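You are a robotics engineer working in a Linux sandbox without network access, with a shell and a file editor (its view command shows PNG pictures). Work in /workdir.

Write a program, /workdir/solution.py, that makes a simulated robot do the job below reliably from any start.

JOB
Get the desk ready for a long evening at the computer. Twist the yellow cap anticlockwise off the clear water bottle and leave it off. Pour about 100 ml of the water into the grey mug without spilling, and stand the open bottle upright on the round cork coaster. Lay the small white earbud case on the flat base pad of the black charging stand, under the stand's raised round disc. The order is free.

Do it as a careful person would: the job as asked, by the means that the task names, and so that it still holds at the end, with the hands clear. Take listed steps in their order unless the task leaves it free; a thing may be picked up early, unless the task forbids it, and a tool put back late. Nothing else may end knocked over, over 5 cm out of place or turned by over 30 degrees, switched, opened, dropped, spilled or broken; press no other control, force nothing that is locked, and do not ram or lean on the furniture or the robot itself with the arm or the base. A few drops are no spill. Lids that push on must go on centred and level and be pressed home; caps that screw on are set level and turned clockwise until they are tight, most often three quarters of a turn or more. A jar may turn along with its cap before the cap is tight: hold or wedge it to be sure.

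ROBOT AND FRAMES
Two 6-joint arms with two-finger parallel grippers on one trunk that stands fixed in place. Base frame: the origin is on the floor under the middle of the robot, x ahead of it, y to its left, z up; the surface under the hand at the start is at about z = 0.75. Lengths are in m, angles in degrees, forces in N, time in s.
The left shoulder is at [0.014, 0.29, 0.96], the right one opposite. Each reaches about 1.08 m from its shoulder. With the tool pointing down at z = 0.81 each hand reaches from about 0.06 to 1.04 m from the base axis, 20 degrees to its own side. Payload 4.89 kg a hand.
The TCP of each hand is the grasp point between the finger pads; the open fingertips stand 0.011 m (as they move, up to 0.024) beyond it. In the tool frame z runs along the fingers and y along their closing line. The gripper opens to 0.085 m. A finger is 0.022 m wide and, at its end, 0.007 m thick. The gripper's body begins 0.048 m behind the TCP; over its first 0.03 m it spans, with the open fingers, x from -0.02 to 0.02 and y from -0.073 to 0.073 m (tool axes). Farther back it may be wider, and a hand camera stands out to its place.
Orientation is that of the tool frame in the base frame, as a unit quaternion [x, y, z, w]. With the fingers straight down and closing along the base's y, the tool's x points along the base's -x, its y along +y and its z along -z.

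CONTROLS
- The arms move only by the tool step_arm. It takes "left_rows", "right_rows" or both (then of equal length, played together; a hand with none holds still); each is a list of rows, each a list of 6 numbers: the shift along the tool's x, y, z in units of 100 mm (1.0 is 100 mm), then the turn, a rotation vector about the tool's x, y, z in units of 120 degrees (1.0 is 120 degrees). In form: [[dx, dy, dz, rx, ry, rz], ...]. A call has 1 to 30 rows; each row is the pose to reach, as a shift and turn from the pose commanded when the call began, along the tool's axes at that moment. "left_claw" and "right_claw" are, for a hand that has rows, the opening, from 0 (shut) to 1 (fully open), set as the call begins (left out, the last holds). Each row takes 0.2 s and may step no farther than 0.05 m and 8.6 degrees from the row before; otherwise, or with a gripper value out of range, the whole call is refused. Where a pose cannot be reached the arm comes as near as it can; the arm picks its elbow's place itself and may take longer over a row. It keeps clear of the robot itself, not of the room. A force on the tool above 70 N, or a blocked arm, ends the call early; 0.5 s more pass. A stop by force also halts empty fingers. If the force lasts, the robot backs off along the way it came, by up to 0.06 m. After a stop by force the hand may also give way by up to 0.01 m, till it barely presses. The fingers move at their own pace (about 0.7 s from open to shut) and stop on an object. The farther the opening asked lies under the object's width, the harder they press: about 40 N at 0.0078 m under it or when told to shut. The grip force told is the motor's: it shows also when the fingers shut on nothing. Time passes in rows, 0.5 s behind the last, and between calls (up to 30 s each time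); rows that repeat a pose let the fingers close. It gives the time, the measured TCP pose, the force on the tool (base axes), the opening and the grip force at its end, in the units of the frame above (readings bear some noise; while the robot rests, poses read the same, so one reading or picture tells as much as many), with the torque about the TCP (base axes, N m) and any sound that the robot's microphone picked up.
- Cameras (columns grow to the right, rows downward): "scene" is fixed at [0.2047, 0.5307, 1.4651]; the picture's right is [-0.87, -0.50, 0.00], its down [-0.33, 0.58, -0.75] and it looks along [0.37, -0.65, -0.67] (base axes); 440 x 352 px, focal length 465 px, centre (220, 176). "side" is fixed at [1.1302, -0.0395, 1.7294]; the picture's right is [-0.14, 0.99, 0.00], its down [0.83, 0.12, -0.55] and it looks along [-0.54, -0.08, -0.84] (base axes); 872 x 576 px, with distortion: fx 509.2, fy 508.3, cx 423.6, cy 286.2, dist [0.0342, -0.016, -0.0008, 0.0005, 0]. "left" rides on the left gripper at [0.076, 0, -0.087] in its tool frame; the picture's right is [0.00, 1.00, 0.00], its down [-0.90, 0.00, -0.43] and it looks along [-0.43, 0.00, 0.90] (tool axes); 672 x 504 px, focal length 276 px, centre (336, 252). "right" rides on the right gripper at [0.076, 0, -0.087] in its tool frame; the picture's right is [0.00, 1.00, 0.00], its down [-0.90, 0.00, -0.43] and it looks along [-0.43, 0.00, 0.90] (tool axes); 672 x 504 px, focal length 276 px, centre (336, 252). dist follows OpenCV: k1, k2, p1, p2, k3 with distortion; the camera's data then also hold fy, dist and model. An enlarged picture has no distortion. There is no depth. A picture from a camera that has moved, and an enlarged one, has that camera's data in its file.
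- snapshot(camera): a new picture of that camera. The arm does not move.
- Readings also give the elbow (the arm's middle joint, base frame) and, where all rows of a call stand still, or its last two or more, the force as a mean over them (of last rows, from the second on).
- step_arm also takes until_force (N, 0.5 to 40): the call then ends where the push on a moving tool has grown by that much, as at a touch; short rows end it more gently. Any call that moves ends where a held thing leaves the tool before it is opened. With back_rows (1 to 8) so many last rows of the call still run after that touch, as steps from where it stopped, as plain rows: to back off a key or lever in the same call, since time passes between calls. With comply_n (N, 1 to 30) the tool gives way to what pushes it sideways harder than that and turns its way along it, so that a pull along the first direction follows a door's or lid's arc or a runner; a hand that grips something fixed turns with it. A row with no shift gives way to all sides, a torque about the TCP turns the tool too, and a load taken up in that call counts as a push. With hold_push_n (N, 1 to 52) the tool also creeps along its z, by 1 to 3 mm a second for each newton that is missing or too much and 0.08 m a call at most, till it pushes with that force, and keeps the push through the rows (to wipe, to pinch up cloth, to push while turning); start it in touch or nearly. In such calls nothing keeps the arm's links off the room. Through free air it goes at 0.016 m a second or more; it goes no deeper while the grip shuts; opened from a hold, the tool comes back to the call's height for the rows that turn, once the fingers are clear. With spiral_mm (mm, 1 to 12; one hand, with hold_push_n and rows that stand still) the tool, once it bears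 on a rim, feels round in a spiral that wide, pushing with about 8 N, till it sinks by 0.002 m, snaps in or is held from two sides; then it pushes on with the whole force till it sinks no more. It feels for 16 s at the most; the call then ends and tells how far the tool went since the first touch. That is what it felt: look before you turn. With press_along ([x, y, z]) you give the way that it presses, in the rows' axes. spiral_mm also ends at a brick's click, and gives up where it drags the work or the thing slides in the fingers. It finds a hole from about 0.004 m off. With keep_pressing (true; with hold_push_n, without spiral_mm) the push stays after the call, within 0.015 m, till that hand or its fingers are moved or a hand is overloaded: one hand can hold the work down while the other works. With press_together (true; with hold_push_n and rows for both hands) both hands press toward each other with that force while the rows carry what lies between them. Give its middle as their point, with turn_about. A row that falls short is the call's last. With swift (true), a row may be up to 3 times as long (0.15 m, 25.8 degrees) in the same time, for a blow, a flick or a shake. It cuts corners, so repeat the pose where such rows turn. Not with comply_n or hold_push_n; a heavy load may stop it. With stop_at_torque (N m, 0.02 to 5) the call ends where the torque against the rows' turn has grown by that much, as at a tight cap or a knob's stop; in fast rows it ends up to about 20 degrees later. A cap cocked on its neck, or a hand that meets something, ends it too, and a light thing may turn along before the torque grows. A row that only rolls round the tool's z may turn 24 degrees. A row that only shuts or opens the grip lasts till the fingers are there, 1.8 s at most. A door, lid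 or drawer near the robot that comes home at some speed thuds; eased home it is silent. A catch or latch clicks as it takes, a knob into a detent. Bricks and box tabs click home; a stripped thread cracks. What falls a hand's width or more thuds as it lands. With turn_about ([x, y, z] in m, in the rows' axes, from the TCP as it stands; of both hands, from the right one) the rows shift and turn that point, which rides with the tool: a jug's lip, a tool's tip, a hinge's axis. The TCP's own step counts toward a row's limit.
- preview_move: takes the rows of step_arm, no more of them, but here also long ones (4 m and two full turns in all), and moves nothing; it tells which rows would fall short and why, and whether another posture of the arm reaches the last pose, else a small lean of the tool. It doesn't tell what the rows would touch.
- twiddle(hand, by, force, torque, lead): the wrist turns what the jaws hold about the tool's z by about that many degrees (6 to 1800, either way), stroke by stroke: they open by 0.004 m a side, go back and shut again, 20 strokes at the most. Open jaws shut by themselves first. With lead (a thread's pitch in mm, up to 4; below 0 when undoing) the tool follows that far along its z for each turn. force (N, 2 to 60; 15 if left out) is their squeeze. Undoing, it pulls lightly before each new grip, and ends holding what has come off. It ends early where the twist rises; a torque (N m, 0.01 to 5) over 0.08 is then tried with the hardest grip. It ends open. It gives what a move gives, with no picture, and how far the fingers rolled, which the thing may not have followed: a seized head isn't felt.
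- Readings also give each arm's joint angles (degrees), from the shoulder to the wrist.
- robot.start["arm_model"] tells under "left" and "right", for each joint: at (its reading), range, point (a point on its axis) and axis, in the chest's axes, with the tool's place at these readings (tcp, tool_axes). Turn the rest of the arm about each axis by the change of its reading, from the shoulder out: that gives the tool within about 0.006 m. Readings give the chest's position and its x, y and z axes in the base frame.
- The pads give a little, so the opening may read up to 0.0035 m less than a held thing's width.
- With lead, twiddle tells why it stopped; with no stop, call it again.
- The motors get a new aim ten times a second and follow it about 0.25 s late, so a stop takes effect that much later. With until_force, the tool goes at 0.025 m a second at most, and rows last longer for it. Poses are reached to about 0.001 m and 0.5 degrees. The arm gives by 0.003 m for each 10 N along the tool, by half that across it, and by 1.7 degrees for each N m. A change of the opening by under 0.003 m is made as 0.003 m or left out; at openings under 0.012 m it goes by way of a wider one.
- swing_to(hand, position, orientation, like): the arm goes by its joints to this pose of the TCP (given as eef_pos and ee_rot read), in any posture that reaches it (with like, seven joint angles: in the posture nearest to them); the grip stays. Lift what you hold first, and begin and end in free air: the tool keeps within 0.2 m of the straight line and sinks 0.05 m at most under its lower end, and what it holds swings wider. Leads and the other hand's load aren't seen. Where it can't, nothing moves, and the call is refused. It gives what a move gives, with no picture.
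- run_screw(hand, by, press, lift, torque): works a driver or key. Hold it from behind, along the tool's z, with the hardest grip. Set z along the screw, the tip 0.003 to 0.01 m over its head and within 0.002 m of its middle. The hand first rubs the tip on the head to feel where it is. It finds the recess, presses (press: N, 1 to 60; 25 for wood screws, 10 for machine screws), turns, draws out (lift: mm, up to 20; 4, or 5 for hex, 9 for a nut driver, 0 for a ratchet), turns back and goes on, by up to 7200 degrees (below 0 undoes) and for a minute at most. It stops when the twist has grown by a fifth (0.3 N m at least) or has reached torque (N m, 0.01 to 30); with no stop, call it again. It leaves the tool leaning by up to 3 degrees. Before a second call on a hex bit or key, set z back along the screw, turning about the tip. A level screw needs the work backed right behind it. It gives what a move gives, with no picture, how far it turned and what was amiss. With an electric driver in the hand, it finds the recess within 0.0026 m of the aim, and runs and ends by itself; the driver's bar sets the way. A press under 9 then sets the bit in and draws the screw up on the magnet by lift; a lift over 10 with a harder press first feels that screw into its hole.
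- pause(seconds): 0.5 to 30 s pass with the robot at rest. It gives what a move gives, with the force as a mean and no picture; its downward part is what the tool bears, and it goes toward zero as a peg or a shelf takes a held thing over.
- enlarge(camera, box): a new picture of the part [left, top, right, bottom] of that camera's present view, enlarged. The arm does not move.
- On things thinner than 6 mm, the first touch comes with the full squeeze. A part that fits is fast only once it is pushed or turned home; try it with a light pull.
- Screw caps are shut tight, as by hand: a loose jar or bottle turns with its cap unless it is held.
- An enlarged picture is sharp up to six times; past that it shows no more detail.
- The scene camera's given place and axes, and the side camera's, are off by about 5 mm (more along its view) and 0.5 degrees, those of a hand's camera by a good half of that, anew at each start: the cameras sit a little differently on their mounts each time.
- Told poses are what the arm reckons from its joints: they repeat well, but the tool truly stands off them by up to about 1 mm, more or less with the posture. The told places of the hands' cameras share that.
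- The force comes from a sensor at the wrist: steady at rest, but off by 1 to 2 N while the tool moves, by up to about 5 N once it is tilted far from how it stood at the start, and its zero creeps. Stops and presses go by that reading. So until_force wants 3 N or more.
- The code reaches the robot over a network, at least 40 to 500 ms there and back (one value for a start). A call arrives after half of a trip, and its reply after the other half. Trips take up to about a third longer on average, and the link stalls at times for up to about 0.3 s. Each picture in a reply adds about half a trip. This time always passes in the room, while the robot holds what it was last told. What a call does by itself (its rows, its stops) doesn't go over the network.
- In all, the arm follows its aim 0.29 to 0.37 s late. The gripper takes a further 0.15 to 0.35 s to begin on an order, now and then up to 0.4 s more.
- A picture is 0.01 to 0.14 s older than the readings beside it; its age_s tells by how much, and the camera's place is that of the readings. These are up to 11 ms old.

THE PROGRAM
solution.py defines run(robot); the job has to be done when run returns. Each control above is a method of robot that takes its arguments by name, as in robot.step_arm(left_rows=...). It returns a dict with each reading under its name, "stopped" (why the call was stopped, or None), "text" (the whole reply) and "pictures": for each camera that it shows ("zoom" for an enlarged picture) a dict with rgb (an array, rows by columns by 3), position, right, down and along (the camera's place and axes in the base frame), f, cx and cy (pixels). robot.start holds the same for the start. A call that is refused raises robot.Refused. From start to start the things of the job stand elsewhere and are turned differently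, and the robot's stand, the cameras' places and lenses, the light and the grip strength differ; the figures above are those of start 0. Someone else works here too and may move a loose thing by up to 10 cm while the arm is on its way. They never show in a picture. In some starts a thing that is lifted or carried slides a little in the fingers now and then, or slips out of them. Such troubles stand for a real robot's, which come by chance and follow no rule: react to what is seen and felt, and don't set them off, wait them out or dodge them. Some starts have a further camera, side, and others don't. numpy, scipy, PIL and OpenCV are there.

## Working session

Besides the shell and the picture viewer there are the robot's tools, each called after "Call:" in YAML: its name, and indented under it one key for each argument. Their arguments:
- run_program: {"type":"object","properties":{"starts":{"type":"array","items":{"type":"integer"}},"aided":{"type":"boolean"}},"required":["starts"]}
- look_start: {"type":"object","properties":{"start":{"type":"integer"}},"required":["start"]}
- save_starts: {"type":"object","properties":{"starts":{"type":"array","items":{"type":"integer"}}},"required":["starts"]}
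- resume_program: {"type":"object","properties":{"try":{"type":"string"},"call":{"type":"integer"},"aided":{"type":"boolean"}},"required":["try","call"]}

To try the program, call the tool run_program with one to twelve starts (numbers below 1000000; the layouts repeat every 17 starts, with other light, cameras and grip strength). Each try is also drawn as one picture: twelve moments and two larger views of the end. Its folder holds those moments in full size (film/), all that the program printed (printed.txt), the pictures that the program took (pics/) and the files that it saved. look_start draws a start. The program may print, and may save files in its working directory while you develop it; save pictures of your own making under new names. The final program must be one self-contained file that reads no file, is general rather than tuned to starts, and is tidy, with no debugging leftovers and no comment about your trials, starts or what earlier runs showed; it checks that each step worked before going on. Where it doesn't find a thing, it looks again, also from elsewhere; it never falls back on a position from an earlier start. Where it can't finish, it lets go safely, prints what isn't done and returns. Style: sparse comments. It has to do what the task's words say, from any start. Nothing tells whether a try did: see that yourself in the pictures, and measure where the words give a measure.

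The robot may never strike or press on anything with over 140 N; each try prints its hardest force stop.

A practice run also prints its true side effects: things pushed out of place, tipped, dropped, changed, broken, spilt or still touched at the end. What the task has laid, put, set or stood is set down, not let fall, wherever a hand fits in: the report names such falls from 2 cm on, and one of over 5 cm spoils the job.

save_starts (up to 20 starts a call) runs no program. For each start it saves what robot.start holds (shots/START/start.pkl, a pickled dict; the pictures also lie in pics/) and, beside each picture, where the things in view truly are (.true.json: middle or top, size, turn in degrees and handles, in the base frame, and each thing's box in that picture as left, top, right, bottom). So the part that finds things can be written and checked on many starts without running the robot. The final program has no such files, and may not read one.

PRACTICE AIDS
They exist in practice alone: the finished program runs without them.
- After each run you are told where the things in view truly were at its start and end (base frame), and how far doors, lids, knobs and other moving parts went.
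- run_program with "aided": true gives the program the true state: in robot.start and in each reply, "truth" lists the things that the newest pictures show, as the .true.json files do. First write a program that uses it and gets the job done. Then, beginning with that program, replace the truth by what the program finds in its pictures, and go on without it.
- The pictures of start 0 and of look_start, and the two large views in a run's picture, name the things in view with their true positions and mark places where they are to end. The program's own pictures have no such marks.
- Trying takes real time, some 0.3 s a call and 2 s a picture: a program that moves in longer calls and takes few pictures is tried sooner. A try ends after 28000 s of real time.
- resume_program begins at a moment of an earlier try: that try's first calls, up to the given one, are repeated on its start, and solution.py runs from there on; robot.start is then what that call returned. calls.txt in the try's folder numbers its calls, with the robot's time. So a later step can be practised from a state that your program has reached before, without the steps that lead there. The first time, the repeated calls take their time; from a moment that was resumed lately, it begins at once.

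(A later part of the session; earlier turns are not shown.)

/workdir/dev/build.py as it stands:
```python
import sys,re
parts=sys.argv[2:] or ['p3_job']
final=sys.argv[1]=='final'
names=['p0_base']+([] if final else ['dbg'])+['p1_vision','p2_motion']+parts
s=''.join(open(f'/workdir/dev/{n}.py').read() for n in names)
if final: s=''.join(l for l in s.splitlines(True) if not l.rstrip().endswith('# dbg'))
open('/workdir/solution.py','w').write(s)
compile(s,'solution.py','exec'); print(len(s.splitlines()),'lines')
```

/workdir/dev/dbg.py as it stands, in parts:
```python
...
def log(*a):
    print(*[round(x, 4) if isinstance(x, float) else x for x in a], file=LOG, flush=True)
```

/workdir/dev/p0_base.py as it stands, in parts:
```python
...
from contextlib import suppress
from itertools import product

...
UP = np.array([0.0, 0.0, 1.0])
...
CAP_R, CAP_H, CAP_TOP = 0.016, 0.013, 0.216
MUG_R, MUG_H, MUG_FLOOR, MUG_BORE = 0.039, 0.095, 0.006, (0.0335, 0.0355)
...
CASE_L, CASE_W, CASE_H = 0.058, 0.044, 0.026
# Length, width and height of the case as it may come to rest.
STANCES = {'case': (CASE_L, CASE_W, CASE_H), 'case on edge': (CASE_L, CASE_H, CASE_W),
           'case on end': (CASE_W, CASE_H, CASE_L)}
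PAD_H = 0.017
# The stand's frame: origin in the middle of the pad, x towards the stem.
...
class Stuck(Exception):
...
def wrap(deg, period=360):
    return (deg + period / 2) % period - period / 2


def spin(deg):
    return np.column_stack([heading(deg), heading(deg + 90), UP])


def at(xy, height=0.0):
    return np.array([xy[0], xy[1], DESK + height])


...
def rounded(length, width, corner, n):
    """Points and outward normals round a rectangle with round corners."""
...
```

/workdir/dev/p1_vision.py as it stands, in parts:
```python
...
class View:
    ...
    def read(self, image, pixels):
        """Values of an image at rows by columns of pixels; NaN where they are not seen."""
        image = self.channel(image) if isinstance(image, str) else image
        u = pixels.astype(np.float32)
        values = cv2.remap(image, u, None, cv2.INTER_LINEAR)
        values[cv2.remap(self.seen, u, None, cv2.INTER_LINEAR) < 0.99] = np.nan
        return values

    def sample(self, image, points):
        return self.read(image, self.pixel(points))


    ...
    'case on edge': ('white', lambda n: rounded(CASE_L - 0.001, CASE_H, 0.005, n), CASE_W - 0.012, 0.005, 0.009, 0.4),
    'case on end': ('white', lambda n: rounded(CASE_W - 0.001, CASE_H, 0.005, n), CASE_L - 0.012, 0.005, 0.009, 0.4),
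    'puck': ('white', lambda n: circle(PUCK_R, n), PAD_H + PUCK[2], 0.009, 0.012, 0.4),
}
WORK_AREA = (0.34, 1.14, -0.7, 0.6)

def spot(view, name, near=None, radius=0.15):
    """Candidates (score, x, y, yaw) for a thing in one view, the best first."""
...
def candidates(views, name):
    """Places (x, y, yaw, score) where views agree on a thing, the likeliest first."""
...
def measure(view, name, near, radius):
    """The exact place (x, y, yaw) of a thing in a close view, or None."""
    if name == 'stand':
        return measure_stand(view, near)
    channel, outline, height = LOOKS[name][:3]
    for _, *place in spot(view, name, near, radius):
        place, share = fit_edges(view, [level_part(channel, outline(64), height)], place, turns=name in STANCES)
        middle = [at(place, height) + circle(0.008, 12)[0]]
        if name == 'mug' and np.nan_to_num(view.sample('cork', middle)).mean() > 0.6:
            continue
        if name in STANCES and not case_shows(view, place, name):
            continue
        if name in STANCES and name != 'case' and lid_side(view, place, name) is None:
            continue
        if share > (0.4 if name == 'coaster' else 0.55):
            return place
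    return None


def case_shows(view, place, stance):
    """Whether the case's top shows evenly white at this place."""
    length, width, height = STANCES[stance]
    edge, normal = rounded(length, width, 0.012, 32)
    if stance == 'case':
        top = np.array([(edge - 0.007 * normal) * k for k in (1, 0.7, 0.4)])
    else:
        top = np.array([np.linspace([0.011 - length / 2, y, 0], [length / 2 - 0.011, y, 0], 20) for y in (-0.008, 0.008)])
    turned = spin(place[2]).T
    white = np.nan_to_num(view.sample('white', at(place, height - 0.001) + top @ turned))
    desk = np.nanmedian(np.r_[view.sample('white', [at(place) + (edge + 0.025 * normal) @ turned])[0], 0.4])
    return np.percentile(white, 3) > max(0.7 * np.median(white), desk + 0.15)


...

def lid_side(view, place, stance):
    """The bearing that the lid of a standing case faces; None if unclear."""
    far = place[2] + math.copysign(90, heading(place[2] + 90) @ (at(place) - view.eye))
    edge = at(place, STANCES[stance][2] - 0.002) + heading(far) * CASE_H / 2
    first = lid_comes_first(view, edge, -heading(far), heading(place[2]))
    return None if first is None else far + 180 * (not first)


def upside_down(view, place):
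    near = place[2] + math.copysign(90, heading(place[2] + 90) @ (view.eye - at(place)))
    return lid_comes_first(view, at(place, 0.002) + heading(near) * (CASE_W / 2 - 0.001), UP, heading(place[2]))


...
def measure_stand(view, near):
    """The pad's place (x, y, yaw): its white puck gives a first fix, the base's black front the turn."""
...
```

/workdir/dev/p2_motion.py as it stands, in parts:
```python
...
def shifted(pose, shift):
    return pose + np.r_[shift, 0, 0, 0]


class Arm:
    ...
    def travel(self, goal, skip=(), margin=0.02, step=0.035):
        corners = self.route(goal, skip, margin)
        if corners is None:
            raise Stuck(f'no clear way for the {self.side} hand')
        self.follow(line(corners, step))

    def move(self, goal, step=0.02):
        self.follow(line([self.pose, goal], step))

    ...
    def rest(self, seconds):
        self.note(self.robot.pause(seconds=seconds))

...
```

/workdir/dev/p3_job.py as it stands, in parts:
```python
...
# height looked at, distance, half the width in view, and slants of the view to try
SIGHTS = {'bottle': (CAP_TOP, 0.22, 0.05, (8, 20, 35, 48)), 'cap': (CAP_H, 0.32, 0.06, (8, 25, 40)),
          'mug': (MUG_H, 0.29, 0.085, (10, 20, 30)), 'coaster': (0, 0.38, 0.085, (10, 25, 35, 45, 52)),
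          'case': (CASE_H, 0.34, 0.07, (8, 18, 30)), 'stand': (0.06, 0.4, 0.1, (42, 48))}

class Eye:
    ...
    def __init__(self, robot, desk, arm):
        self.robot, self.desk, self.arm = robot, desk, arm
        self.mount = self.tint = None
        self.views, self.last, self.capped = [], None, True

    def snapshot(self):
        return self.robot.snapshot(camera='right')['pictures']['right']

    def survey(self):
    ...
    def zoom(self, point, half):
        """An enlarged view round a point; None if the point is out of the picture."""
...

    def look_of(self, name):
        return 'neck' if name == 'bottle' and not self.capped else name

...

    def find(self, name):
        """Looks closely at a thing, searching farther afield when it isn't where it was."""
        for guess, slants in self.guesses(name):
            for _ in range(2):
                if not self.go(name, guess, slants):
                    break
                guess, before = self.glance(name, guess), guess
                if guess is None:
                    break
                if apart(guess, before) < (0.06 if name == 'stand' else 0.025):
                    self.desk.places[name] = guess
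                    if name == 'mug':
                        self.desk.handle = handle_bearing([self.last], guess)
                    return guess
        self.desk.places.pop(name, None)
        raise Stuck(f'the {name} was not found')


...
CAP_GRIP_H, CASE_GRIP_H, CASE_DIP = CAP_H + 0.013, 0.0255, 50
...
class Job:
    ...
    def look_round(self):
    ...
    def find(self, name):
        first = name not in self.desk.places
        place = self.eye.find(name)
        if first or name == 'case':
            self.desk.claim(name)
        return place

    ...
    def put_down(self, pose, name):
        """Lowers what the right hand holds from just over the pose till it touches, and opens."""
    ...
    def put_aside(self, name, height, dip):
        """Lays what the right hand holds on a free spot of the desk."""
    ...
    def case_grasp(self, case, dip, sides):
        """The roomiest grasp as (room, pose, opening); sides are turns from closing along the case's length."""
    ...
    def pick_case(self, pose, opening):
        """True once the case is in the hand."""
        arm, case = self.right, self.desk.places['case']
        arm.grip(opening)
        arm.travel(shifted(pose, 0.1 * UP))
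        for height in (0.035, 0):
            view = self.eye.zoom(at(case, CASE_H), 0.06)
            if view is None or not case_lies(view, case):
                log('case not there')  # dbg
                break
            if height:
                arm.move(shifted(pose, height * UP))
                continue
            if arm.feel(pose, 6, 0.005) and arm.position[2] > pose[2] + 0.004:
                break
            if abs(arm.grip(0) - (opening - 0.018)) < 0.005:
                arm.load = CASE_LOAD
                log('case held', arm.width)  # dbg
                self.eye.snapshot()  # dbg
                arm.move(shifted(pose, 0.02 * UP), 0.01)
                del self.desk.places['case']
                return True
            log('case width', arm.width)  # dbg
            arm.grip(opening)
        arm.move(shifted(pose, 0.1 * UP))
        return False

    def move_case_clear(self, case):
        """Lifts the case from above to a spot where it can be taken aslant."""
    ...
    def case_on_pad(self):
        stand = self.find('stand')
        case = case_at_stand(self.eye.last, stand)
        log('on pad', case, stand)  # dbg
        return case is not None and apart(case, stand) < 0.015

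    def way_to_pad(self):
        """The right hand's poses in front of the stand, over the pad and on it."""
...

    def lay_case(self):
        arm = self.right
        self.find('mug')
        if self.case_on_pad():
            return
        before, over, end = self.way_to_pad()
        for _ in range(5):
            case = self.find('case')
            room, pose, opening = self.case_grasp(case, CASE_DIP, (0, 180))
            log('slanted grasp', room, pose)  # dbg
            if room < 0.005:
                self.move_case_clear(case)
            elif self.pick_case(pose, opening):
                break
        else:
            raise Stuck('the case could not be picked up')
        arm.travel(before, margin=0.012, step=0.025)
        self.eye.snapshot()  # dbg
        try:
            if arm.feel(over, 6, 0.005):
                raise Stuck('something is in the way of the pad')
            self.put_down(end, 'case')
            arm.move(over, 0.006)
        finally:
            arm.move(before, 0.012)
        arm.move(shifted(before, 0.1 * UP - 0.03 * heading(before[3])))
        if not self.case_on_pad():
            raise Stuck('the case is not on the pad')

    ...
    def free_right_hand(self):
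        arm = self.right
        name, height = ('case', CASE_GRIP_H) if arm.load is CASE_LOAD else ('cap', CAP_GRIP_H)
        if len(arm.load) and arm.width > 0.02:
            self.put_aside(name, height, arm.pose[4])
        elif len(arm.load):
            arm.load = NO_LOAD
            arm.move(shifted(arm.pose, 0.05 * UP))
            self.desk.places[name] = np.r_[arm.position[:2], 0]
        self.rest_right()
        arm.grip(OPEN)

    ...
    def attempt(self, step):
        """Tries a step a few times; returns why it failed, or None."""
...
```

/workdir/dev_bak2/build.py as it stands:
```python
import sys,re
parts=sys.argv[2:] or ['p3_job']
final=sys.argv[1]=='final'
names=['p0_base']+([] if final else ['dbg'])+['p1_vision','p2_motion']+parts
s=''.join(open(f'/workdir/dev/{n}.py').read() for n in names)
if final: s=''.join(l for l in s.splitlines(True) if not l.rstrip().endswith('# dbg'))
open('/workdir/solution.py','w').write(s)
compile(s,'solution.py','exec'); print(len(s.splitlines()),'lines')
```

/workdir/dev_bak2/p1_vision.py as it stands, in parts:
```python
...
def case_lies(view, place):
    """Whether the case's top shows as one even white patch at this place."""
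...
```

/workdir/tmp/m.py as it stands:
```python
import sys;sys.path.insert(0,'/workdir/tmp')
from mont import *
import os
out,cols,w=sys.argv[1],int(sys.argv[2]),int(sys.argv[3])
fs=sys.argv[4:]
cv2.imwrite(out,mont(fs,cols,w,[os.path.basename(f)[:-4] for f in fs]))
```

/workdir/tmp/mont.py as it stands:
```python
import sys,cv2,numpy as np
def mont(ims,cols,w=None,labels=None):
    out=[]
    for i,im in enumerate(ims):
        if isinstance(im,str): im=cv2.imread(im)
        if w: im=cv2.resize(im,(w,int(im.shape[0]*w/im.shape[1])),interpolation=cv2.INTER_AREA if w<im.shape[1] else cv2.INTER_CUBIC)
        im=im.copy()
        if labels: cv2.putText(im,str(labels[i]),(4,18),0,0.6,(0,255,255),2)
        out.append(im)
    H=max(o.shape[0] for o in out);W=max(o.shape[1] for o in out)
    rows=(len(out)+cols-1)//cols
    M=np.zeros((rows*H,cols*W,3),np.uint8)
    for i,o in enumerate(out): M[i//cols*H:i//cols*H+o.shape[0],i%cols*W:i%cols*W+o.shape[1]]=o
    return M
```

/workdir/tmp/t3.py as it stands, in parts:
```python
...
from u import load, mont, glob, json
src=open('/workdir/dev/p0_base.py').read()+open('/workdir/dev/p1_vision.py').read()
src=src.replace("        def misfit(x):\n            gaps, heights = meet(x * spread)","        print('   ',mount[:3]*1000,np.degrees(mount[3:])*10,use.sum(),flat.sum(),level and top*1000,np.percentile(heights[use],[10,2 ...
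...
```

View /workdir/tmp/a.png

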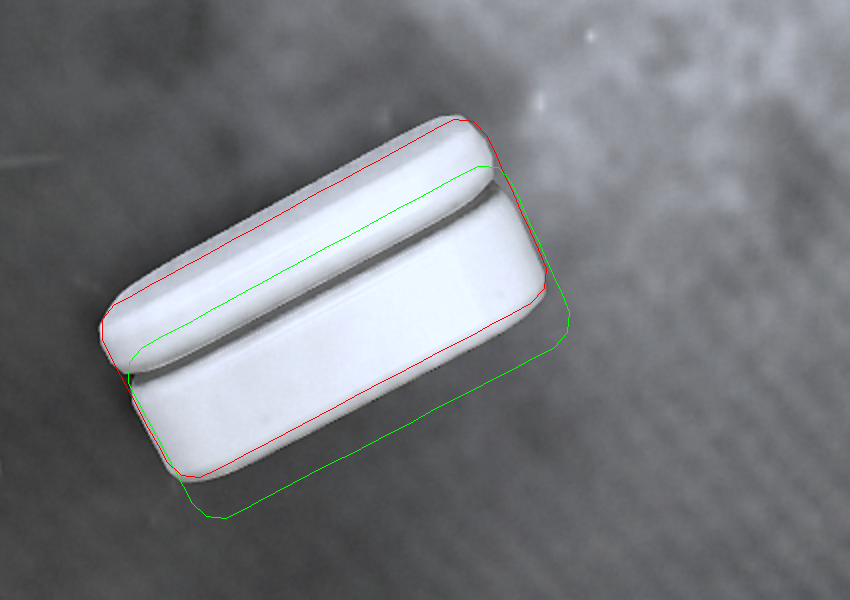

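```bash
cd /workdir; python3 - <<'E'
p='dev/p0_base.py'; s=open(p).read()
a=s.index("# Length, width and height of the case"); b=s.index("PAD_H = 0.017")
s=s[:a]+s[b:]; open(p,'w').write(s)
p='dev/p1_vision.py'; s=open(p).read()
s=s.replace("""    'case on end': ('white', lambda n: rounded(CASE_W - 0.001, CASE_H, 0.005, n), CASE_L - 0.012, 0.005, 0.009, 0.4),
""","")
s=s.replace("""WORK_AREA = (""","""STANCES = ('case', 'case on edge')
WORK_AREA = (""")
s=s.replace("""        if name in STANCES and name != 'case' and lid_side(view, place, name) is None:""","""        if name == 'case on edge' and lid_side(view, place) is None:""")
old=s[s.index("    length, width, height = STANCES[stance]"):s.index("    desk = np.nanmedian(np.r_[view.sample('white', [at(place) + (edge")]
new='''    edge, normal = rounded(CASE_L, CASE_W, 0.012, 32)
    if stance == 'case':
        top = np.array([(edge - 0.007 * normal) * k + CASE_H * UP for k in (1, 0.7, 0.4)])
    else:
        top = np.array([np.linspace([-0.018, y, CASE_W], [0.018, y, CASE_W], 20) for y in (-0.008, 0.008)])
    turned = spin(place[2]).T
    white = np.nan_to_num(view.sample('white', at(place, -0.001) + top @ turned))
'''
s=s.replace(old,new)
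s=s.replace("def lid_side(view, place, stance):","def lid_side(view, place):").replace("STANCES[stance][2] - 0.002","CASE_W - 0.002")
s=s.replace("The bearing that the lid of a standing case faces","The bearing that the lid of a case on its edge faces")
open(p,'w').write(s)

p='dev/p3_job.py'; s=open(p).read()
s=s.replace("""(8, 20, 35, 48)), 'cap': (CAP_H, 0.32, 0.06, (8, 25, 40)),
          'mug': (MUG_H, 0.29, 0.085, (10, 20, 30)), 'coaster': (0, 0.38, 0.085, (10, 25, 35, 45, 52)),
          'case': (CASE_H, 0.34, 0.07, (8, 18, 30)), 'stand': (0.06, 0.4, 0.1, (42, 48))}""","""(8, 20, 35, 48)), 'mug': (MUG_H, 0.29, 0.085, (10, 20, 30)),
          'coaster': (0, 0.38, 0.085, (10, 25, 35, 45, 52)), 'case': (CASE_H, 0.34, 0.07, (8, 18, 30)),
          'stand': (0.06, 0.4, 0.1, (42, 48))}""")
s=s.replace("self.views, self.last, self.capped = [], None, True","self.views, self.last, self.look, self.capped = [], None, None, True")
old=s[s.index("    def look_of("):s.index("    def find(self, name):\n        \"\"\"Looks closely")]
new='''    def looks(self, name):
        """The forms in which a thing may show."""
        return {'bottle': ('bottle' if self.capped else 'neck',), 'case': STANCES, 'stand': ('puck',)}.get(name, (name,))

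    def glance(self, name, near):
        """Measures a thing from where the camera is."""
        height, _, half, _ = SIGHTS[name]
        view = self.zoom(at(near, height), half)
        for look in () if view is None else self.looks(name):
            place = measure_stand(view, near) if name == 'stand' else measure(view, look, near, half)
            if place is not None:
                log('glance', name, near[:2], place, look)  # dbg
                self.look = look
                return place
        log('glance', name, near[:2], None)  # dbg
        return None

    def guesses(self, name):
        near = self.desk.places.get(name)
        if near is not None:
            yield near, None
            view = View(self.snapshot(), self.mount, self.tint)
            yield from ((place[1:], None) for look in self.looks(name) for place in spot(view, look, near)[:2])
            yield near, (25, 35, 45)
        for fresh in (near is not None, True):
            if fresh:
                self.survey()
            ranked = zip_longest(*(candidates(self.views, look)[:3] for look in self.looks(name)))
            yield from ((place, None) for places in ranked for place in places if place is not None)

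'''
s=s.replace(old,new)
s=s.replace("not case_lies(view, case)","not case_shows(view, case, self.eye.look)")
old=s[s.index("    def lay_case(self):"):s.index("        arm.travel(before, margin=0.012")]
new='''    def tip_case_over(self, case):
        """Takes a case that stands on its edge from above and sets it down leaning, so that it settles lid up."""
        lid = lid_side(self.eye.last, case)
        room, pose, opening = self.case_grasp(case, 90, (0, 180))
        log('tip over', lid, room, pose)  # dbg
        if room < -0.004:
            raise Stuck('there is no room for the fingers round the case')
        if self.pick_case(pose, opening):
            self.put_aside('case', CASE_GRIP_H, 135 if abs(wrap(lid - pose[3])) > 90 else 45)

    def take_case(self):
        """Ends with the case held aslant, lid up. One that lies on its lid is first stood on its edge."""
        for _ in range(8):
            case = self.find('case')
            room, pose, opening = self.case_grasp(case, CASE_DIP, (0, 180))
            log('slanted grasp', room, pose)  # dbg
            if self.eye.look == 'case on edge':
                self.tip_case_over(case)
            elif room < 0.005:
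                self.move_case_clear(case)
            elif self.pick_case(pose, opening):
                if not upside_down(self.eye.last, case):
                    return
                self.put_aside('case', CASE_GRIP_H, 135)
        raise Stuck('the case could not be picked up')

    def lay_case(self):
        arm = self.right
        self.find('mug')
        if self.case_on_pad():
            return
        before, over, end = self.way_to_pad()
        self.take_case()
'''
s=s.replace(old,new)
s=s.replace("""        if len(arm.load) and arm.width > 0.02:
""","""        arm.rest(1)
        if len(arm.load) and arm.width > 0.01:
""")
open(p,'w').write(s)
p='dev/p1_vision.py'; s=open(p).read()
s=s.replace("""    if name == 'stand':
        return measure_stand(view, near)
""","")
open(p,'w').write(s)
p='dev/p0_base.py'; s=open(p).read()
s=s.replace("from itertools import product","from itertools import product, zip_longest"); open(p,'w').write(s)
E
cat > dev/e7.py <<'E'


def run(robot):
    job = Job(robot)
    job.look_round()
    arm = job.right
    mode = int(abs(robot.start['right_eef_pos'][0]) * 10000) % 3
    log('MODE', mode)
    job.find('mug')
    job.take_case()
    job.put_aside('case', CASE_GRIP_H, 135)
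    if mode:
        case = job.find('case')
        lid = lid_side(job.eye.last, case)
        room, pose, opening = job.case_grasp(case, 90, (0, 180))
        job.pick_case(pose, opening)
        if mode == 1:
            job.put_aside('case', CASE_GRIP_H, 45 if abs(wrap(lid - pose[3])) > 90 else 135)
        else:
            arm.move(shifted(pose, 0.05 * UP) + [0, 0, 0, 130, 0, 0])
            end = pose + [0, 0, 0, 130, 0, 0]
            arm.move(shifted(end, 0.012 * UP))
            job.put_down(end, 'case')
            arm.move(shifted(end, 0.1 * UP))
    log('TEST BEGINS')
    print(mode, job.attempt(job.lay_case))
E
cat tmp/extra.py; python3 dev/build.py dev p3_job e7
```

```text
EXTRA['cap_is_on']=lambda L,r: (lambda v,b: 'cap' not in L)
EXTRA['case_at_stand']=lambda L,r: (lambda v,st: L['case'] if apart(L['case'],st)<0.1 else None)
1456 lines
```

Call:
run_program:
  starts: [66,58,59,60,61]

```text
start 66: the program ran to its end; ended at 569 s after 486 calls; force stops 0; side effects: none; picture: runs/014_start66/film.png
truly, at the start (base frame, m): water bottle middle [0.576, -0.026, 0.856], turned 153.0 degrees; mug middle [0.522, -0.152, 0.797], turned 92.0 degrees; coaster top [0.642, 0.304, 0.756], turned 161.0 degrees; earbud case middle [0.65, -0.443, 0.758], turned -90.0 degrees; charging stand base pad top [0.997, -0.074, 0.767], turned -79.0 degrees; lid middle [0.576, -0.026, 0.96], turned 153.0 degrees; earbud case lid middle [0.65, -0.443, 0.771], turned to -0.0 degrees (shut 0.0, open 105.0); red usb stick middle [0.765, -0.376, 0.754], turned 45.0 degrees; space bar middle [0.854, -0.317, 0.776], slid to -0.0 (shut 0.0, open 0.004); second alt key middle [0.851, -0.388, 0.776], slid to -0.0 (shut 0.0, open 0.004); function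 key middle [0.85, -0.412, 0.776], slid to -0.0 (shut 0.0, open 0.004); letter m key middle [0.871, -0.353, 0.776], slid to -0.0 (shut 0.0, open 0.004); letter n key middle [0.872, -0.334, 0.776], slid to -0.0 (shut 0.0, open 0.004); menu key middle [0.849, -0.436, 0.776], slid to -0.0 (shut 0.0, open 0.004); comma key middle [0.87, -0.372, 0.776], slid to -0.0 (shut 0.0, open 0.004); letter b key middle [0.873, -0.315, 0.776], slid to -0.0 (shut 0.0, open 0.004)
truly, at the end (base frame, m): water bottle middle [0.576, -0.026, 0.856], turned 153.0 degrees; mug middle [0.522, -0.152, 0.797], turned 92.0 degrees; coaster top [0.642, 0.304, 0.756], turned 161.0 degrees; earbud case middle [0.545, -0.438, 0.758], turned -93.0 degrees; charging stand base pad top [0.997, -0.074, 0.767], turned -79.0 degrees; earbud case lid middle [0.557, -0.438, 0.786], turned to 49.8 degrees (shut 0.0, open 105.0)
truly, parts that move: earbud case lid turns from 0 (shut) to 105 (open) degrees: -0 at the start, -0 to 74.4 on the way, 49.8 at the end; space bar slides from 0 (shut) to 4 (open) mm: -0 at the start, -0 to -0 on the way, -0 at the end; second alt key slides from 0 (shut) to 4 (open) mm: -0 at the start, -0 to -0 on the way, -0 at the end; function key slides from 0 (shut) to 4 (open) mm: -0 at the start, -0 to -0 on the way, -0 at the end; letter m key slides from 0 (shut) to 4 (open) mm: -0 at the start, -0 to -0 on the way, -0 at the end; letter n key slides from 0 (shut) to 4 (open) mm: -0 at the start, -0 to -0 on the way, -0 at the end; menu key slides from 0 (shut) to 4 (open) mm: -0 at the start, -0 to -0 on the way, -0 at the end; comma key slides from 0 (shut) to 4 (open) mm: -0 at the start, -0 to -0 on the way, -0 at the end
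1 the case could not be picked up

start 58: the program ran to its end; ended at 125 s after 79 calls; force stops 0; side effects: none; picture: runs/014_start58/film.png
truly, at the start (base frame, m): water bottle middle [0.487, 0.171, 0.856], turned 1.0 degrees; mug middle [0.509, 0.033, 0.797], turned 116.0 degrees; coaster top [0.593, 0.262, 0.756], turned -87.0 degrees; earbud case middle [0.525, -0.1, 0.758], turned -11.0 degrees; charging stand base pad top [0.947, -0.024, 0.767], turned -79.0 degrees; lid middle [0.487, 0.171, 0.96], turned 1.0 degrees; earbud case lid middle [0.525, -0.1, 0.771], turned to -0.0 degrees (shut 0.0, open 105.0); desk lamp middle [0.646, 0.542, 0.955], turned 85.0 degrees; pen middle [0.683, -0.1, 0.755], turned -88.0 degrees; long watch strap middle [0.727, -0.1, 0.752], turned to 0.8 degrees (shut -20.0, open 75.0); coaster middle [0.593, 0.262, 0.753], turned -87.0 degrees
truly, at the end (base frame, m): water bottle middle [0.487, 0.171, 0.856], turned 1.0 degrees; mug middle [0.509, 0.033, 0.797], turned 116.0 degrees; coaster top [0.593, 0.262, 0.756], turned -87.0 degrees; earbud case middle [0.948, -0.018, 0.775], turned -80.0 degrees; charging stand base pad top [0.947, -0.024, 0.767], turned -79.0 degrees; phone charging disc middle [0.947, 0.005, 0.881], turned to -0.0 degrees (shut 0.0, open 73.0); control key middle [0.809, -0.148, 0.776], slid to -0.0 (shut 0.0, open 0.004); shift key middle [0.827, -0.158, 0.776], slid to -0.0 (shut 0.0, open 0.004); system key middle [0.808, -0.171, 0.776], slid to -0.0 (shut 0.0, open 0.004); caps lock key middle [0.847, -0.154, 0.777], slid to -0.0 (shut 0.0, open 0.004); tab key middle [0.866, -0.152, 0.778], slid to -0.0 (shut 0.0, open 0.004); alt key middle [0.807,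 -0.195, 0.776], slid to -0.0 (shut 0.0, open 0.004); letter z key middle [0.826, -0.189, 0.776], slid to -0.0 (shut 0.0, open 0.004); letter a key middle [0.845, -0.18, 0.777], slid to -0.0 (shut 0.0, open 0.004); escape key middle [0.885, -0.148, 0.779], slid to -0.0 (shut 0.0, open 0.004); letter q key middle [0.865, -0.176, 0.778], slid to -0.0 (shut 0.0, open 0.004)
truly, parts that move: earbud case lid turns from 0 (shut) to 105 (open) degrees: -0 at the start, -0 to 0.1 on the way, -0 at the end; long watch strap turns from -20 (shut) to 75 (open) degrees: 0.8 at the start, 0.8 to 0.8 on the way, 0.8 at the end; alt key slides from 0 (shut) to 4 (open) mm: -0 at the start, -0 to -0 on the way, -0 at the end; space bar slides from 0 (shut) to 4 (open) mm: -0 at the start, -0 to -0 on the way, -0 at the end; monitor turns from -4 (shut) to 20 (open) degrees: -0 at the start, -0 to -0 on the way, -0 at the end; system key slides from 0 (shut) to 4 (open) mm: -0 at the start, -0 to -0 on the way, -0 at the end; letter c key slides from 0 (shut) to 4 (open) mm: -0 at the start, -0 to -0 on the way, -0 at the end; letter x key slides from 0 (shut) to 4 (open) mm: -0 at the start, -0 to -0 on the way, -0 at the end
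0 None

start 59: the program ran to its end; ended at 134 s after 79 calls; force stops 0; side effects: none; picture: runs/014_start59/film.png
truly, at the start (base frame, m): water bottle middle [0.522, -0.025, 0.856], turned 143.0 degrees; mug middle [0.547, -0.197, 0.797], turned -173.0 degrees; coaster top [0.554, 0.263, 0.756], turned 167.0 degrees; earbud case middle [0.67, -0.385, 0.758], turned 3.0 degrees; charging stand base pad top [0.997, -0.024, 0.767], turned -79.0 degrees; lid middle [0.522, -0.025, 0.96], turned 143.0 degrees; earbud case lid middle [0.67, -0.385, 0.771], turned to -0.0 degrees (shut 0.0, open 105.0); red usb stick middle [0.765, -0.326, 0.754], turned 45.0 degrees; paint brush middle [0.767, -0.465, 0.758], turned -99.0 degrees; coaster middle [0.554, 0.263, 0.753], turned 167.0 degrees; second alt key middle [0.851, -0.338, 0.776], slid to -0.0 (shut 0.0, open 0.004); function key middle [0.85, -0.362, 0.776], slid to -0.0 (shut 0.0, open 0.004); menu key middle [0.849, -0.386, 0.776], slid to -0.0 (shut 0.0, open 0.004); second control key middle [0.848, -0.409, 0.776], slid to -0.0 (shut 0.0, open 0.004); space bar middle [0.854, -0.267, 0.776], slid to -0.0 (shut 0.0, open 0.004); full-stop key middle [0.87, -0.341, 0.776], slid to -0.0 (shut 0.0, open 0.004)
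truly, at the end (base frame, m): water bottle middle [0.522, -0.025, 0.856], turned 143.0 degrees; mug middle [0.547, -0.197, 0.797], turned -173.0 degrees; coaster top [0.554, 0.263, 0.756], turned 167.0 degrees; earbud case middle [1.0, -0.027, 0.775], turned 101.0 degrees; charging stand base pad top [0.997, -0.024, 0.767], turned -79.0 degrees; phone charging disc middle [0.997, 0.005, 0.881], turned to -0.0 degrees (shut 0.0, open 73.0); control key middle [0.859, -0.148, 0.776], slid to -0.0 (shut 0.0, open 0.004); shift key middle [0.877, -0.158, 0.776], slid to -0.0 (shut 0.0, open 0.004); system key middle [0.858, -0.172, 0.776], slid to -0.0 (shut 0.0, open 0.004); caps lock key middle [0.897, -0.154, 0.777], slid to -0.0 (shut 0.0, open 0.004); tab key middle [0.916, -0.153, 0.778], slid to -0.0 (shut 0.0, open 0.004); alt key middle [0.857, -0.195, 0.776], slid to -0.0 (shut 0.0, open 0.004); letter z key middle [0.876, -0.189, 0.776], slid to -0.0 (shut 0.0, open 0.004); letter a key middle [0.895, -0.18, 0.777], slid to -0.0 (shut 0.0, open 0.004); escape key middle [0.935, -0.149, 0.779], slid to -0.0 (shut 0.0, open 0.004); letter q key middle [0.915, -0.176, 0.778], slid to -0.0 (shut 0.0, open 0.004)
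truly, parts that move: earbud case lid turns from 0 (shut) to 105 (open) degrees: -0 at the start, -0 to 0.3 on the way, 0.3 at the end; second alt key slides from 0 (shut) to 4 (open) mm: -0 at the start, -0 to -0 on the way, -0 at the end; function key slides from 0 (shut) to 4 (open) mm: -0 at the start, -0 to -0 on the way, -0 at the end; menu key slides from 0 (shut) to 4 (open) mm: -0 at the start, -0 to -0 on the way, -0 at the end; second control key slides from 0 (shut) to 4 (open) mm: -0 at the start, -0 to -0 on the way, -0 at the end; space bar slides from 0 (shut) to 4 (open) mm: -0 at the start, -0 to -0 on the way, -0 at the end; full-stop key slides from 0 (shut) to 4 (open) mm: -0 at the start, -0 to -0 on the way, -0 at the end; slash key slides from 0 (shut) to 4 (open) mm: -0 at the start, -0 to -0 on the way, -0 at the end
0 None

start 60: the program ran to its end; ended at 143 s after 90 calls; force stops 0; side effects: none; picture: runs/014_start60/film.png
truly, at the start (base frame, m): water bottle middle [0.584, -0.065, 0.856], turned 50.0 degrees; mug middle [0.533, -0.165, 0.797], turned -177.0 degrees; coaster top [0.508, 0.133, 0.756], turned 52.0 degrees; earbud case middle [0.535, -0.285, 0.758], turned 151.0 degrees; charging stand base pad top [0.947, -0.074, 0.767], turned -79.0 degrees; lid middle [0.584, -0.065, 0.96], turned 50.0 degrees; coaster middle [0.508, 0.133, 0.753], turned 52.0 degrees; blue phone middle [0.722, 0.105, 0.754], turned 11.0 degrees; earbud case lid middle [0.535, -0.285, 0.771], turned to -0.0 degrees (shut 0.0, open 105.0); buckle watch strap middle [0.723, -0.032, 0.752], turned to 0.9 degrees (shut -20.0, open 75.0); yellow pencil middle [0.742, 0.398, 0.828], turned -86.0 degrees; blue pencil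 middle [0.729, 0.399, 0.819], turned -86.0 degrees; smart watch middle [0.725, -0.085, 0.755], turned 2.0 degrees; pen pot middle [0.728, 0.385, 0.799], turned -90.0 degrees
truly, at the end (base frame, m): water bottle middle [0.584, -0.065, 0.856], turned 50.0 degrees; mug middle [0.533, -0.165, 0.797], turned -177.0 degrees; coaster top [0.508, 0.133, 0.756], turned 52.0 degrees; earbud case middle [0.95, -0.073, 0.775], turned 112.0 degrees; charging stand base pad top [0.947, -0.074, 0.767], turned -79.0 degrees; lid middle [0.584, -0.065, 0.96], turned 50.0 degrees; phone charging disc middle [0.947, -0.045, 0.881], turned to -0.0 degrees (shut 0.0, open 73.0); control key middle [0.809, -0.198, 0.776], slid to -0.0 (shut 0.0, open 0.004); shift key middle [0.827, -0.208, 0.776], slid to -0.0 (shut 0.0, open 0.004); system key middle [0.808, -0.221, 0.776], slid to -0.0 (shut 0.0, open 0.004); caps lock key middle [0.847, -0.204, 0.777], slid to -0.0 (shut 0.0, open 0.004); tab key middle [0.866, -0.202, 0.778], slid to -0.0 (shut 0.0, open 0.004); letter z key middle [0.826, -0.239, 0.776], slid to -0.0 (shut 0.0, open 0.004); alt key middle [0.807, -0.245, 0.776], slid to -0.0 (shut 0.0, open 0.004); letter a key middle [0.845, -0.23, 0.777], slid to -0.0 (shut 0.0, open 0.004); escape key middle [0.885, -0.198, 0.779], slid to -0.0 (shut 0.0, open 0.004)
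truly, parts that move: earbud case lid turns from 0 (shut) to 105 (open) degrees: -0 at the start, -0 to -0 on the way, -0 at the end; buckle watch strap turns from -20 (shut) to 75 (open) degrees: 0.9 at the start, 0.9 to 0.9 on the way, 0.9 at the end; system key slides from 0 (shut) to 4 (open) mm: -0 at the start, -0 to -0 on the way, -0 at the end; alt key slides from 0 (shut) to 4 (open) mm: -0 at the start, -0 to -0 on the way, -0 at the end; control key slides from 0 (shut) to 4 (open) mm: -0 at the start, -0 to -0 on the way, -0 at the end; shift key slides from 0 (shut) to 4 (open) mm: -0 at the start, -0 to -0 on the way, -0 at the end; letter z key slides from 0 (shut) to 4 (open) mm: -0 at the start, -0 to -0 on the way, -0 at the end; letter x key slides from 0 (shut) to 4 (open) mm: -0 at the start, -0 to -0 on the way, -0 at the end
0 None

start 61: the program ran to its end; ended at 178 s after 97 calls; force stops 0; side effects: none; picture: runs/014_start61/film.png
truly, at the start (base frame, m): water bottle middle [0.62, 0.202, 0.856], turned -35.0 degrees; mug middle [0.59, -0.459, 0.797], turned -10.0 degrees; coaster top [0.536, 0.055, 0.756], turned -99.0 degrees; earbud case middle [0.582, -0.249, 0.758], turned -97.0 degrees; charging stand base pad top [0.997, -0.074, 0.767], turned -79.0 degrees; lid middle [0.62, 0.202, 0.96], turned -35.0 degrees; desk lamp middle [0.696, 0.492, 0.955], turned 85.0 degrees; yellow pencil middle [0.792, 0.398, 0.828], turned -86.0 degrees; blue pencil middle [0.779, 0.398, 0.819], turned -86.0 degrees; pen pot middle [0.778, 0.385, 0.799], turned -90.0 degrees; earbud case lid middle [0.582, -0.249, 0.771], turned to -0.0 degrees (shut 0.0, open 105.0); desk lamp plug middle [0.785, 0.576, 0.9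], turned -11.0 degrees
truly, at the end (base frame, m): water bottle middle [0.62, 0.202, 0.856], turned -35.0 degrees; mug middle [0.59, -0.459, 0.797], turned -10.0 degrees; coaster top [0.536, 0.055, 0.756], turned -99.0 degrees; earbud case middle [1.0, -0.074, 0.775], turned 101.0 degrees; charging stand base pad top [0.997, -0.074, 0.767], turned -79.0 degrees; phone charging disc middle [0.997, -0.045, 0.881], turned to -0.0 degrees (shut 0.0, open 73.0); control key middle [0.859, -0.198, 0.776], slid to -0.0 (shut 0.0, open 0.004); shift key middle [0.877, -0.208, 0.776], slid to -0.0 (shut 0.0, open 0.004); system key middle [0.858, -0.222, 0.776], slid to -0.0 (shut 0.0, open 0.004); caps lock key middle [0.897, -0.204, 0.777], slid to -0.0 (shut 0.0, open 0.004); tab key middle [0.916, -0.203, 0.778], slid to -0.0 (shut 0.0, open 0.004); alt key middle [0.857, -0.245, 0.776], slid to -0.0 (shut 0.0, open 0.004); letter z key middle [0.876, -0.239, 0.776], slid to -0.0 (shut 0.0, open 0.004); letter a key middle [0.895, -0.23, 0.777], slid to -0.0 (shut 0.0, open 0.004); long watch strap middle [0.777, -0.15, 0.752], turned to 0.8 degrees (shut -20.0, open 75.0); escape key middle [0.935, -0.199, 0.779], slid to -0.0 (shut 0.0, open 0.004)
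truly, parts that move: earbud case lid turns from 0 (shut) to 105 (open) degrees: -0 at the start, -0 to -0 on the way, -0 at the end; system key slides from 0 (shut) to 4 (open) mm: -0 at the start, -0 to -0 on the way, -0 at the end; alt key slides from 0 (shut) to 4 (open) mm: -0 at the start, -0 to -0 on the way, -0 at the end; control key slides from 0 (shut) to 4 (open) mm: -0 at the start, -0 to -0 on the way, -0 at the end; letter z key slides from 0 (shut) to 4 (open) mm: -0 at the start, -0 to -0 on the way, -0 at the end; shift key slides from 0 (shut) to 4 (open) mm: -0 at the start, -0 to -0 on the way, -0 at the end; letter x key slides from 0 (shut) to 4 (open) mm: -0 at the start, -0 to -0 on the way, -0 at the end; letter c key slides from 0 (shut) to 4 (open) mm: -0 at the start, -0 to -0 on the way, -0 at the end
2 None
```

```bash
cd /workdir; for s in 66 61 58 60; do echo == $s; grep -v "glance stand\|glance mug\|glance coaster\|survey\|mount" runs/014_start$s/log.txt | cut -c1-170 | head -48; done; ls runs/014_start66/pics | grep png | head -50 | tr '\n' ' '
```

```text
== 66
MODE 1
glance case [ 0.646 -0.444] [  0.6477  -0.4441 -89.9952] case
slanted grasp 0.0184 [  0.6447  -0.4441   0.7755   0.0048  50.     180.    ]
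case held 0.058
seam 0.0158 0.47023582
stopped right stopped in row 2 (right hand): the force on the tool changed by as much as was asked; the commanded pose now lies on the row's line, as far along as the too
stopped right stopped in row 3 (right hand): the force on the tool changed by as much as was asked; the commanded pose now lies on the row's line, as far along as the too
put case [-0.0004 -0.0003  0.0206] [-0.3 -1.3  0.5] 0.058
seam 0.0173 0.16161251
glance case [ 0.6  -0.44] [  0.5588  -0.4407 -92.7156] case on edge
seam 0.011 0.2036295
glance case [ 0.5588 -0.4407] [  0.5756  -0.4411 -92.1586] case on edge
seam 0.011 0.2036295
case held 0.058
stopped right stopped in row 11 (right hand): the force on the tool changed by as much as was asked; the commanded pose now lies on the row's line, as far along as the to
stopped right stopped in row 3 (right hand): the force on the tool changed by as much as was asked; the commanded pose now lies on the row's line, as far along as the too
put case [ 0.0001  0.0004 -0.0025] [-1.  -1.5  0.5] 0.058
TEST BEGINS
on pad None [ 0.9982 -0.0757 11.2643]
seam 0.013 0.008189201
glance case [ 0.58 -0.44] None
seam 0.015 0.015760422
glance case (np.float64(0.5440000000000004), np.float64(-0.4385000000000052)) None
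seam 0.0138 0.0075130463
glance case (np.float64(0.5365000000000004), np.float64(-0.44000000000000516)) None
glance case [ 0.58 -0.44] None
glance case [ 0.878 -0.209] None
seam 0.0143 0.010519028
glance case [ 0.544 -0.44 ] None
seam 0.0085 0.3883052
glance case [ 0.558 -0.444] [  0.5347  -0.4417 -92.9393] case on edge
slanted grasp 0.02 [  0.5317  -0.4416   0.7755  -2.9393  50.     180.    ]
seam 0.0085 0.3883052
tip over -2.9393 0.02 [  0.5347  -0.4417   0.7755  -2.9393  90.     180.    ]
case not there
seam 0.0168 0.013213158
glance case [ 0.5347 -0.4417] None
seam 0.01 0.18797588
glance case (np.float64(0.5437030814484185), np.float64(-0.438720123306894)) [  0.5341  -0.4423 -92.9805] case on edge
slanted grasp 0.02 [  0.5311  -0.4422   0.7755  -2.9805  50.     180.    ]
seam 0.01 0.18797588
tip over -2.9805 0.02 [  0.5341  -0.4423   0.7755  -2.9805  90.     180.    ]
case not there
seam 0.015 0.014099598
glance case [ 0.5341 -0.4423] None
seam 0.013 0.012332916
glance case (np.float64(0.5460745076002822), np.float64(-0.4423280459624175)) None
seam 0.0088 0.34130144
== 61
MODE 2
glance case [ 0.58 -0.25] [ 0.5806 -0.2487 82.2453] case
slanted grasp 0.0197 [  0.5776  -0.2483   0.7755  -7.7547  50.     180.    ]
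case held 0.058
seam 0.0158 0.5669832
stopped right stopped in row 8 (right hand): the force on the tool changed by as much as was asked; the commanded pose now lies on the row's line, as far along as the too
stopped right stopped in row 3 (right hand): the force on the tool changed by as much as was asked; the commanded pose now lies on the row's line, as far along as the too
put case [0.0001 0.0002 0.0035] [0.4 1.2 2.2] 0.058
seam 0.0083 0.9032688
glance case [ 0.58 -0.24] [  0.5681  -0.2435 -71.5572] case on edge
seam 0.0083 0.9032688
case held 0.058
stopped right stopped in row 8 (right hand): the force on the tool changed by as much as was asked; the commanded pose now lies on the row's line, as far along as the too
stopped right stopped in row 3 (right hand): the force on the tool changed by as much as was asked; the commanded pose now lies on the row's line, as far along as the too
put case [0.0002 0.0002 0.0003] [-0.3 -0.2  0.9] 0.058
TEST BEGINS
on pad None [ 0.9976 -0.0743 11.08  ]
seam 0.0155 0.7101064
glance case [ 0.5681 -0.2435] [ 0.5669 -0.2427 58.1958] case on edge
slanted grasp 0.0195 [  0.5644  -0.2411   0.7755 -31.8042  50.     180.    ]
seam 0.0155 0.7101064
tip over 148.1958 0.0195 [  0.5669  -0.2427   0.7755 -31.8042  90.     180.    ]
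case held 0.058
stopped right stopped in row 8 (right hand): the force on the tool changed by as much as was asked; the commanded pose now lies on the row's line, as far along as the too
stopped right stopped in row 3 (right hand): the force on the tool changed by as much as was asked; the commanded pose now lies on the row's line, as far along as the too
put case [ 0.0008 -0.0004  0.0023] [0.  1.7 1.6] 0.058
glance case [ 0.58 -0.24] [  0.5792  -0.2405 -70.0141] case
slanted grasp 0.02 [  0.5764  -0.2415   0.7755  19.9859  50.     180.    ]
case held 0.058
seam 0.0158 0.5005865
stopped right stopped in row 9 (right hand): the force on the tool changed by as much as was asked; the commanded pose now lies on the row's line, as far along as the too
stopped right stopped in row 4 (right hand): the force on the tool changed by as much as was asked; the commanded pose now lies on the row's line, as far along as the too
put case [0.     0.0004 0.0004] [ 0.5 -0.3 -0.3] 0.058
on pad [ 1.0001 -0.0737  0.78  ] [ 0.998  -0.0741 10.9772]
== 58
MODE 0
glance case [ 0.524 -0.102] [  0.5238  -0.1016 -11.2629] case
slanted grasp 0.0196 [  0.5232  -0.1045   0.7755  78.7371  50.     180.    ]
case held 0.058
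seam 0.0158 0.40606785
stopped right stopped in row 8 (right hand): the force on the tool changed by as much as was asked; the commanded pose now lies on the row's line, as far along as the too
stopped right stopped in row 3 (right hand): the force on the tool changed by as much as was asked; the commanded pose now lies on the row's line, as far along as the too
put case [-0.0003  0.0005  0.0032] [ 3.6 -0.4 -3.2] 0.058
TEST BEGINS
on pad None [ 0.9475 -0.0182 10.6868]
seam 0.0078 1.0400848
glance case [ 0.52 -0.16] [  0.5109  -0.1647 -60.4861] case on edge
slanted grasp 0.02 [  0.5083  -0.1661   0.7755  29.5139  50.     180.    ]
seam 0.0078 1.0400848
tip over 29.5139 0.02 [  0.5109  -0.1647   0.7755  29.5139  90.     180.    ]
case held 0.058
stopped right stopped in row 10 (right hand): the force on the tool changed by as much as was asked; the commanded pose now lies on the row's line, as far along as the to
stopped right stopped in row 3 (right hand): the force on the tool changed by as much as was asked; the commanded pose now lies on the row's line, as far along as the too
put case [-0.0001 -0.      0.0008] [ 0.1 -1.4  1.1] 0.058
glance case [ 0.52 -0.16] [  0.5239  -0.1582 -59.2613] case
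slanted grasp 0.02 [  0.5213  -0.1598   0.7755  30.7387  50.     180.    ]
case held 0.058
seam 0.0158 0.504766
stopped right stopped in row 6 (right hand): the force on the tool changed by as much as was asked; the commanded pose now lies on the row's line, as far along as the too
stopped right stopped in row 3 (right hand): the force on the tool changed by as much as was asked; the commanded pose now lies on the row's line, as far along as the too
put case [-0.0002  0.0005  0.0054] [-0.7 -0.5  1.3] 0.058
on pad [ 0.9483 -0.0179  0.78  ] [ 0.9484 -0.0248 11.1906]
== 60
MODE 0
glance case [ 0.537 -0.285] [  0.5364  -0.2849 -28.4902] case
slanted grasp 0.0195 [  0.535   -0.2875   0.7755  61.5098  50.     180.    ]
case not there
glance case [ 0.5364 -0.2849] None
glance case (np.float64(0.519935070288357), np.float64(-0.35835012467402355)) [  0.5236  -0.3599 -44.3927] case
slanted grasp 0.0196 [  0.5215  -0.3621   0.7755  45.6073  50.     180.    ]
case held 0.058
seam 0.0155 0.44331932
stopped right stopped in row 9 (right hand): the force on the tool changed by as much as was asked; the commanded pose now lies on the row's line, as far along as the too
stopped right stopped in row 3 (right hand): the force on the tool changed by as much as was asked; the commanded pose now lies on the row's line, as far along as the too
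put case [-0.0003 -0.0002  0.0011] [ 1.4 -0.2  1. ] 0.058
TEST BEGINS
on pad None [ 0.9507 -0.0736 11.2326]
seam 0.008 0.82921934
glance case [ 0.52 -0.36] [  0.5123  -0.3607 -82.7828] case on edge
slanted grasp 0.02 [  0.5093  -0.3611   0.7755   7.2172  50.     180.    ]
seam 0.008 0.82921934
tip over 7.2172 0.02 [  0.5123  -0.3607   0.7755   7.2172  90.     180.    ]
case held 0.058
stopped right stopped in row 10 (right hand): the force on the tool changed by as much as was asked; the commanded pose now lies on the row's line, as far along as the to
stopped right stopped in row 3 (right hand): the force on the tool changed by as much as was asked; the commanded pose now lies on the row's line, as far along as the too
put case [-0.0001  0.0001  0.0018] [-0.5 -1.7  1.2] 0.058
glance case [ 0.52 -0.36] [  0.517   -0.3591 -83.1716] case
slanted grasp 0.02 [  0.514   -0.3594   0.7755   6.8284  50.     180.    ]
case held 0.058
seam 0.0155 0.5229559
stopped right stopped in row 9 (right hand): the force on the tool changed by as much as was asked; the commanded pose now lies on the row's line, as far along as the too
stopped right stopped in row 4 (right hand): the force on the tool changed by as much as was asked; the commanded pose now lies on the row's line, as far along as the too
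put case [-0.0001 -0.0003  0.0002] [ 0.  -1.5  1.7] 0.058
on pad [ 0.9525 -0.0727  0.78  ] [ 0.9497 -0.0736 11.1906]
000_left.png 000_right.png 000_scene.png 000_side.png 005_right.png 007_right.png 010_right.png 012_right.png 015_right.png 018_zoom.png 020_zoom.png 023_zoom.png 025_zoom.png 029_zoom.png 031_zoom.png 035_right.png 046_zoom.png 049_zoom.png 052_zoom.png 055_zoom.png 058_right.png 070_zoom.png 073_zoom.png 075_zoom.png 076_right.png 078_zoom.png 081_zoom.png 083_zoom.png 086_right.png 088_right.png 091_right.png 093_right.png 096_right.png 099_zoom.png 101_zoom.png 103_zoom.png 107_zoom.png 110_zoom.png 111_right.png 114_zoom.png 117_zoom.png 120_zoom.png 121_right.png 124_zoom.png 126_zoom.png 129_zoom.png 133_zoom.png 134_right.png 136_zoom.png 138_zoom.png 
```

```bash
cd /workdir; A=runs/014_start66/pics; python3 tmp/m.py tmp/a.png 4 448 $A/031_zoom.png $A/035_right.png $A/046_zoom.png $A/049_zoom.png $A/052_zoom.png $A/055_zoom.png $A/058_right.png $A/075_zoom.png; sed -n 30,48p runs/014_start66/calls.txt | cut -c1-200; grep -n "stopped right" runs/014_start66/log.txt | head -2 | cut -c170-600
```

```text
30 55.8 s step_arm
31 56.9 s step_arm
32 58.1 s step_arm
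33 59.4 s step_arm
34 60.9 s step_arm
35 62.7 s step_arm
36 65.1 s step_arm
37 65.3 s enlarge
38 66.7 s step_arm
39 66.9 s enlarge
40 68.5 s step_arm
41 70.6 s step_arm
42 70.7 s enlarge
43 72.7 s step_arm
44 72.8 s enlarge
45 75.3 s step_arm
46 77.5 s step_arm
47 77.7 s snapshot
48 79.2 s step_arm
 tool got [  0.6001  -0.4401   0.7957  -2.1211 135.     180.    ] [  0.6     -0.44     0.7675  -2.1211 135.     180.    ] [-1.3 -1.6  1.4] 0.058
 tool got [  0.5996  -0.4403   0.7961  -2.1211 135.     180.    ] [  0.6     -0.44     0.7675  -2.1211 135.     180.    ] [-0.3 -1.3  0.5] 0.058
```

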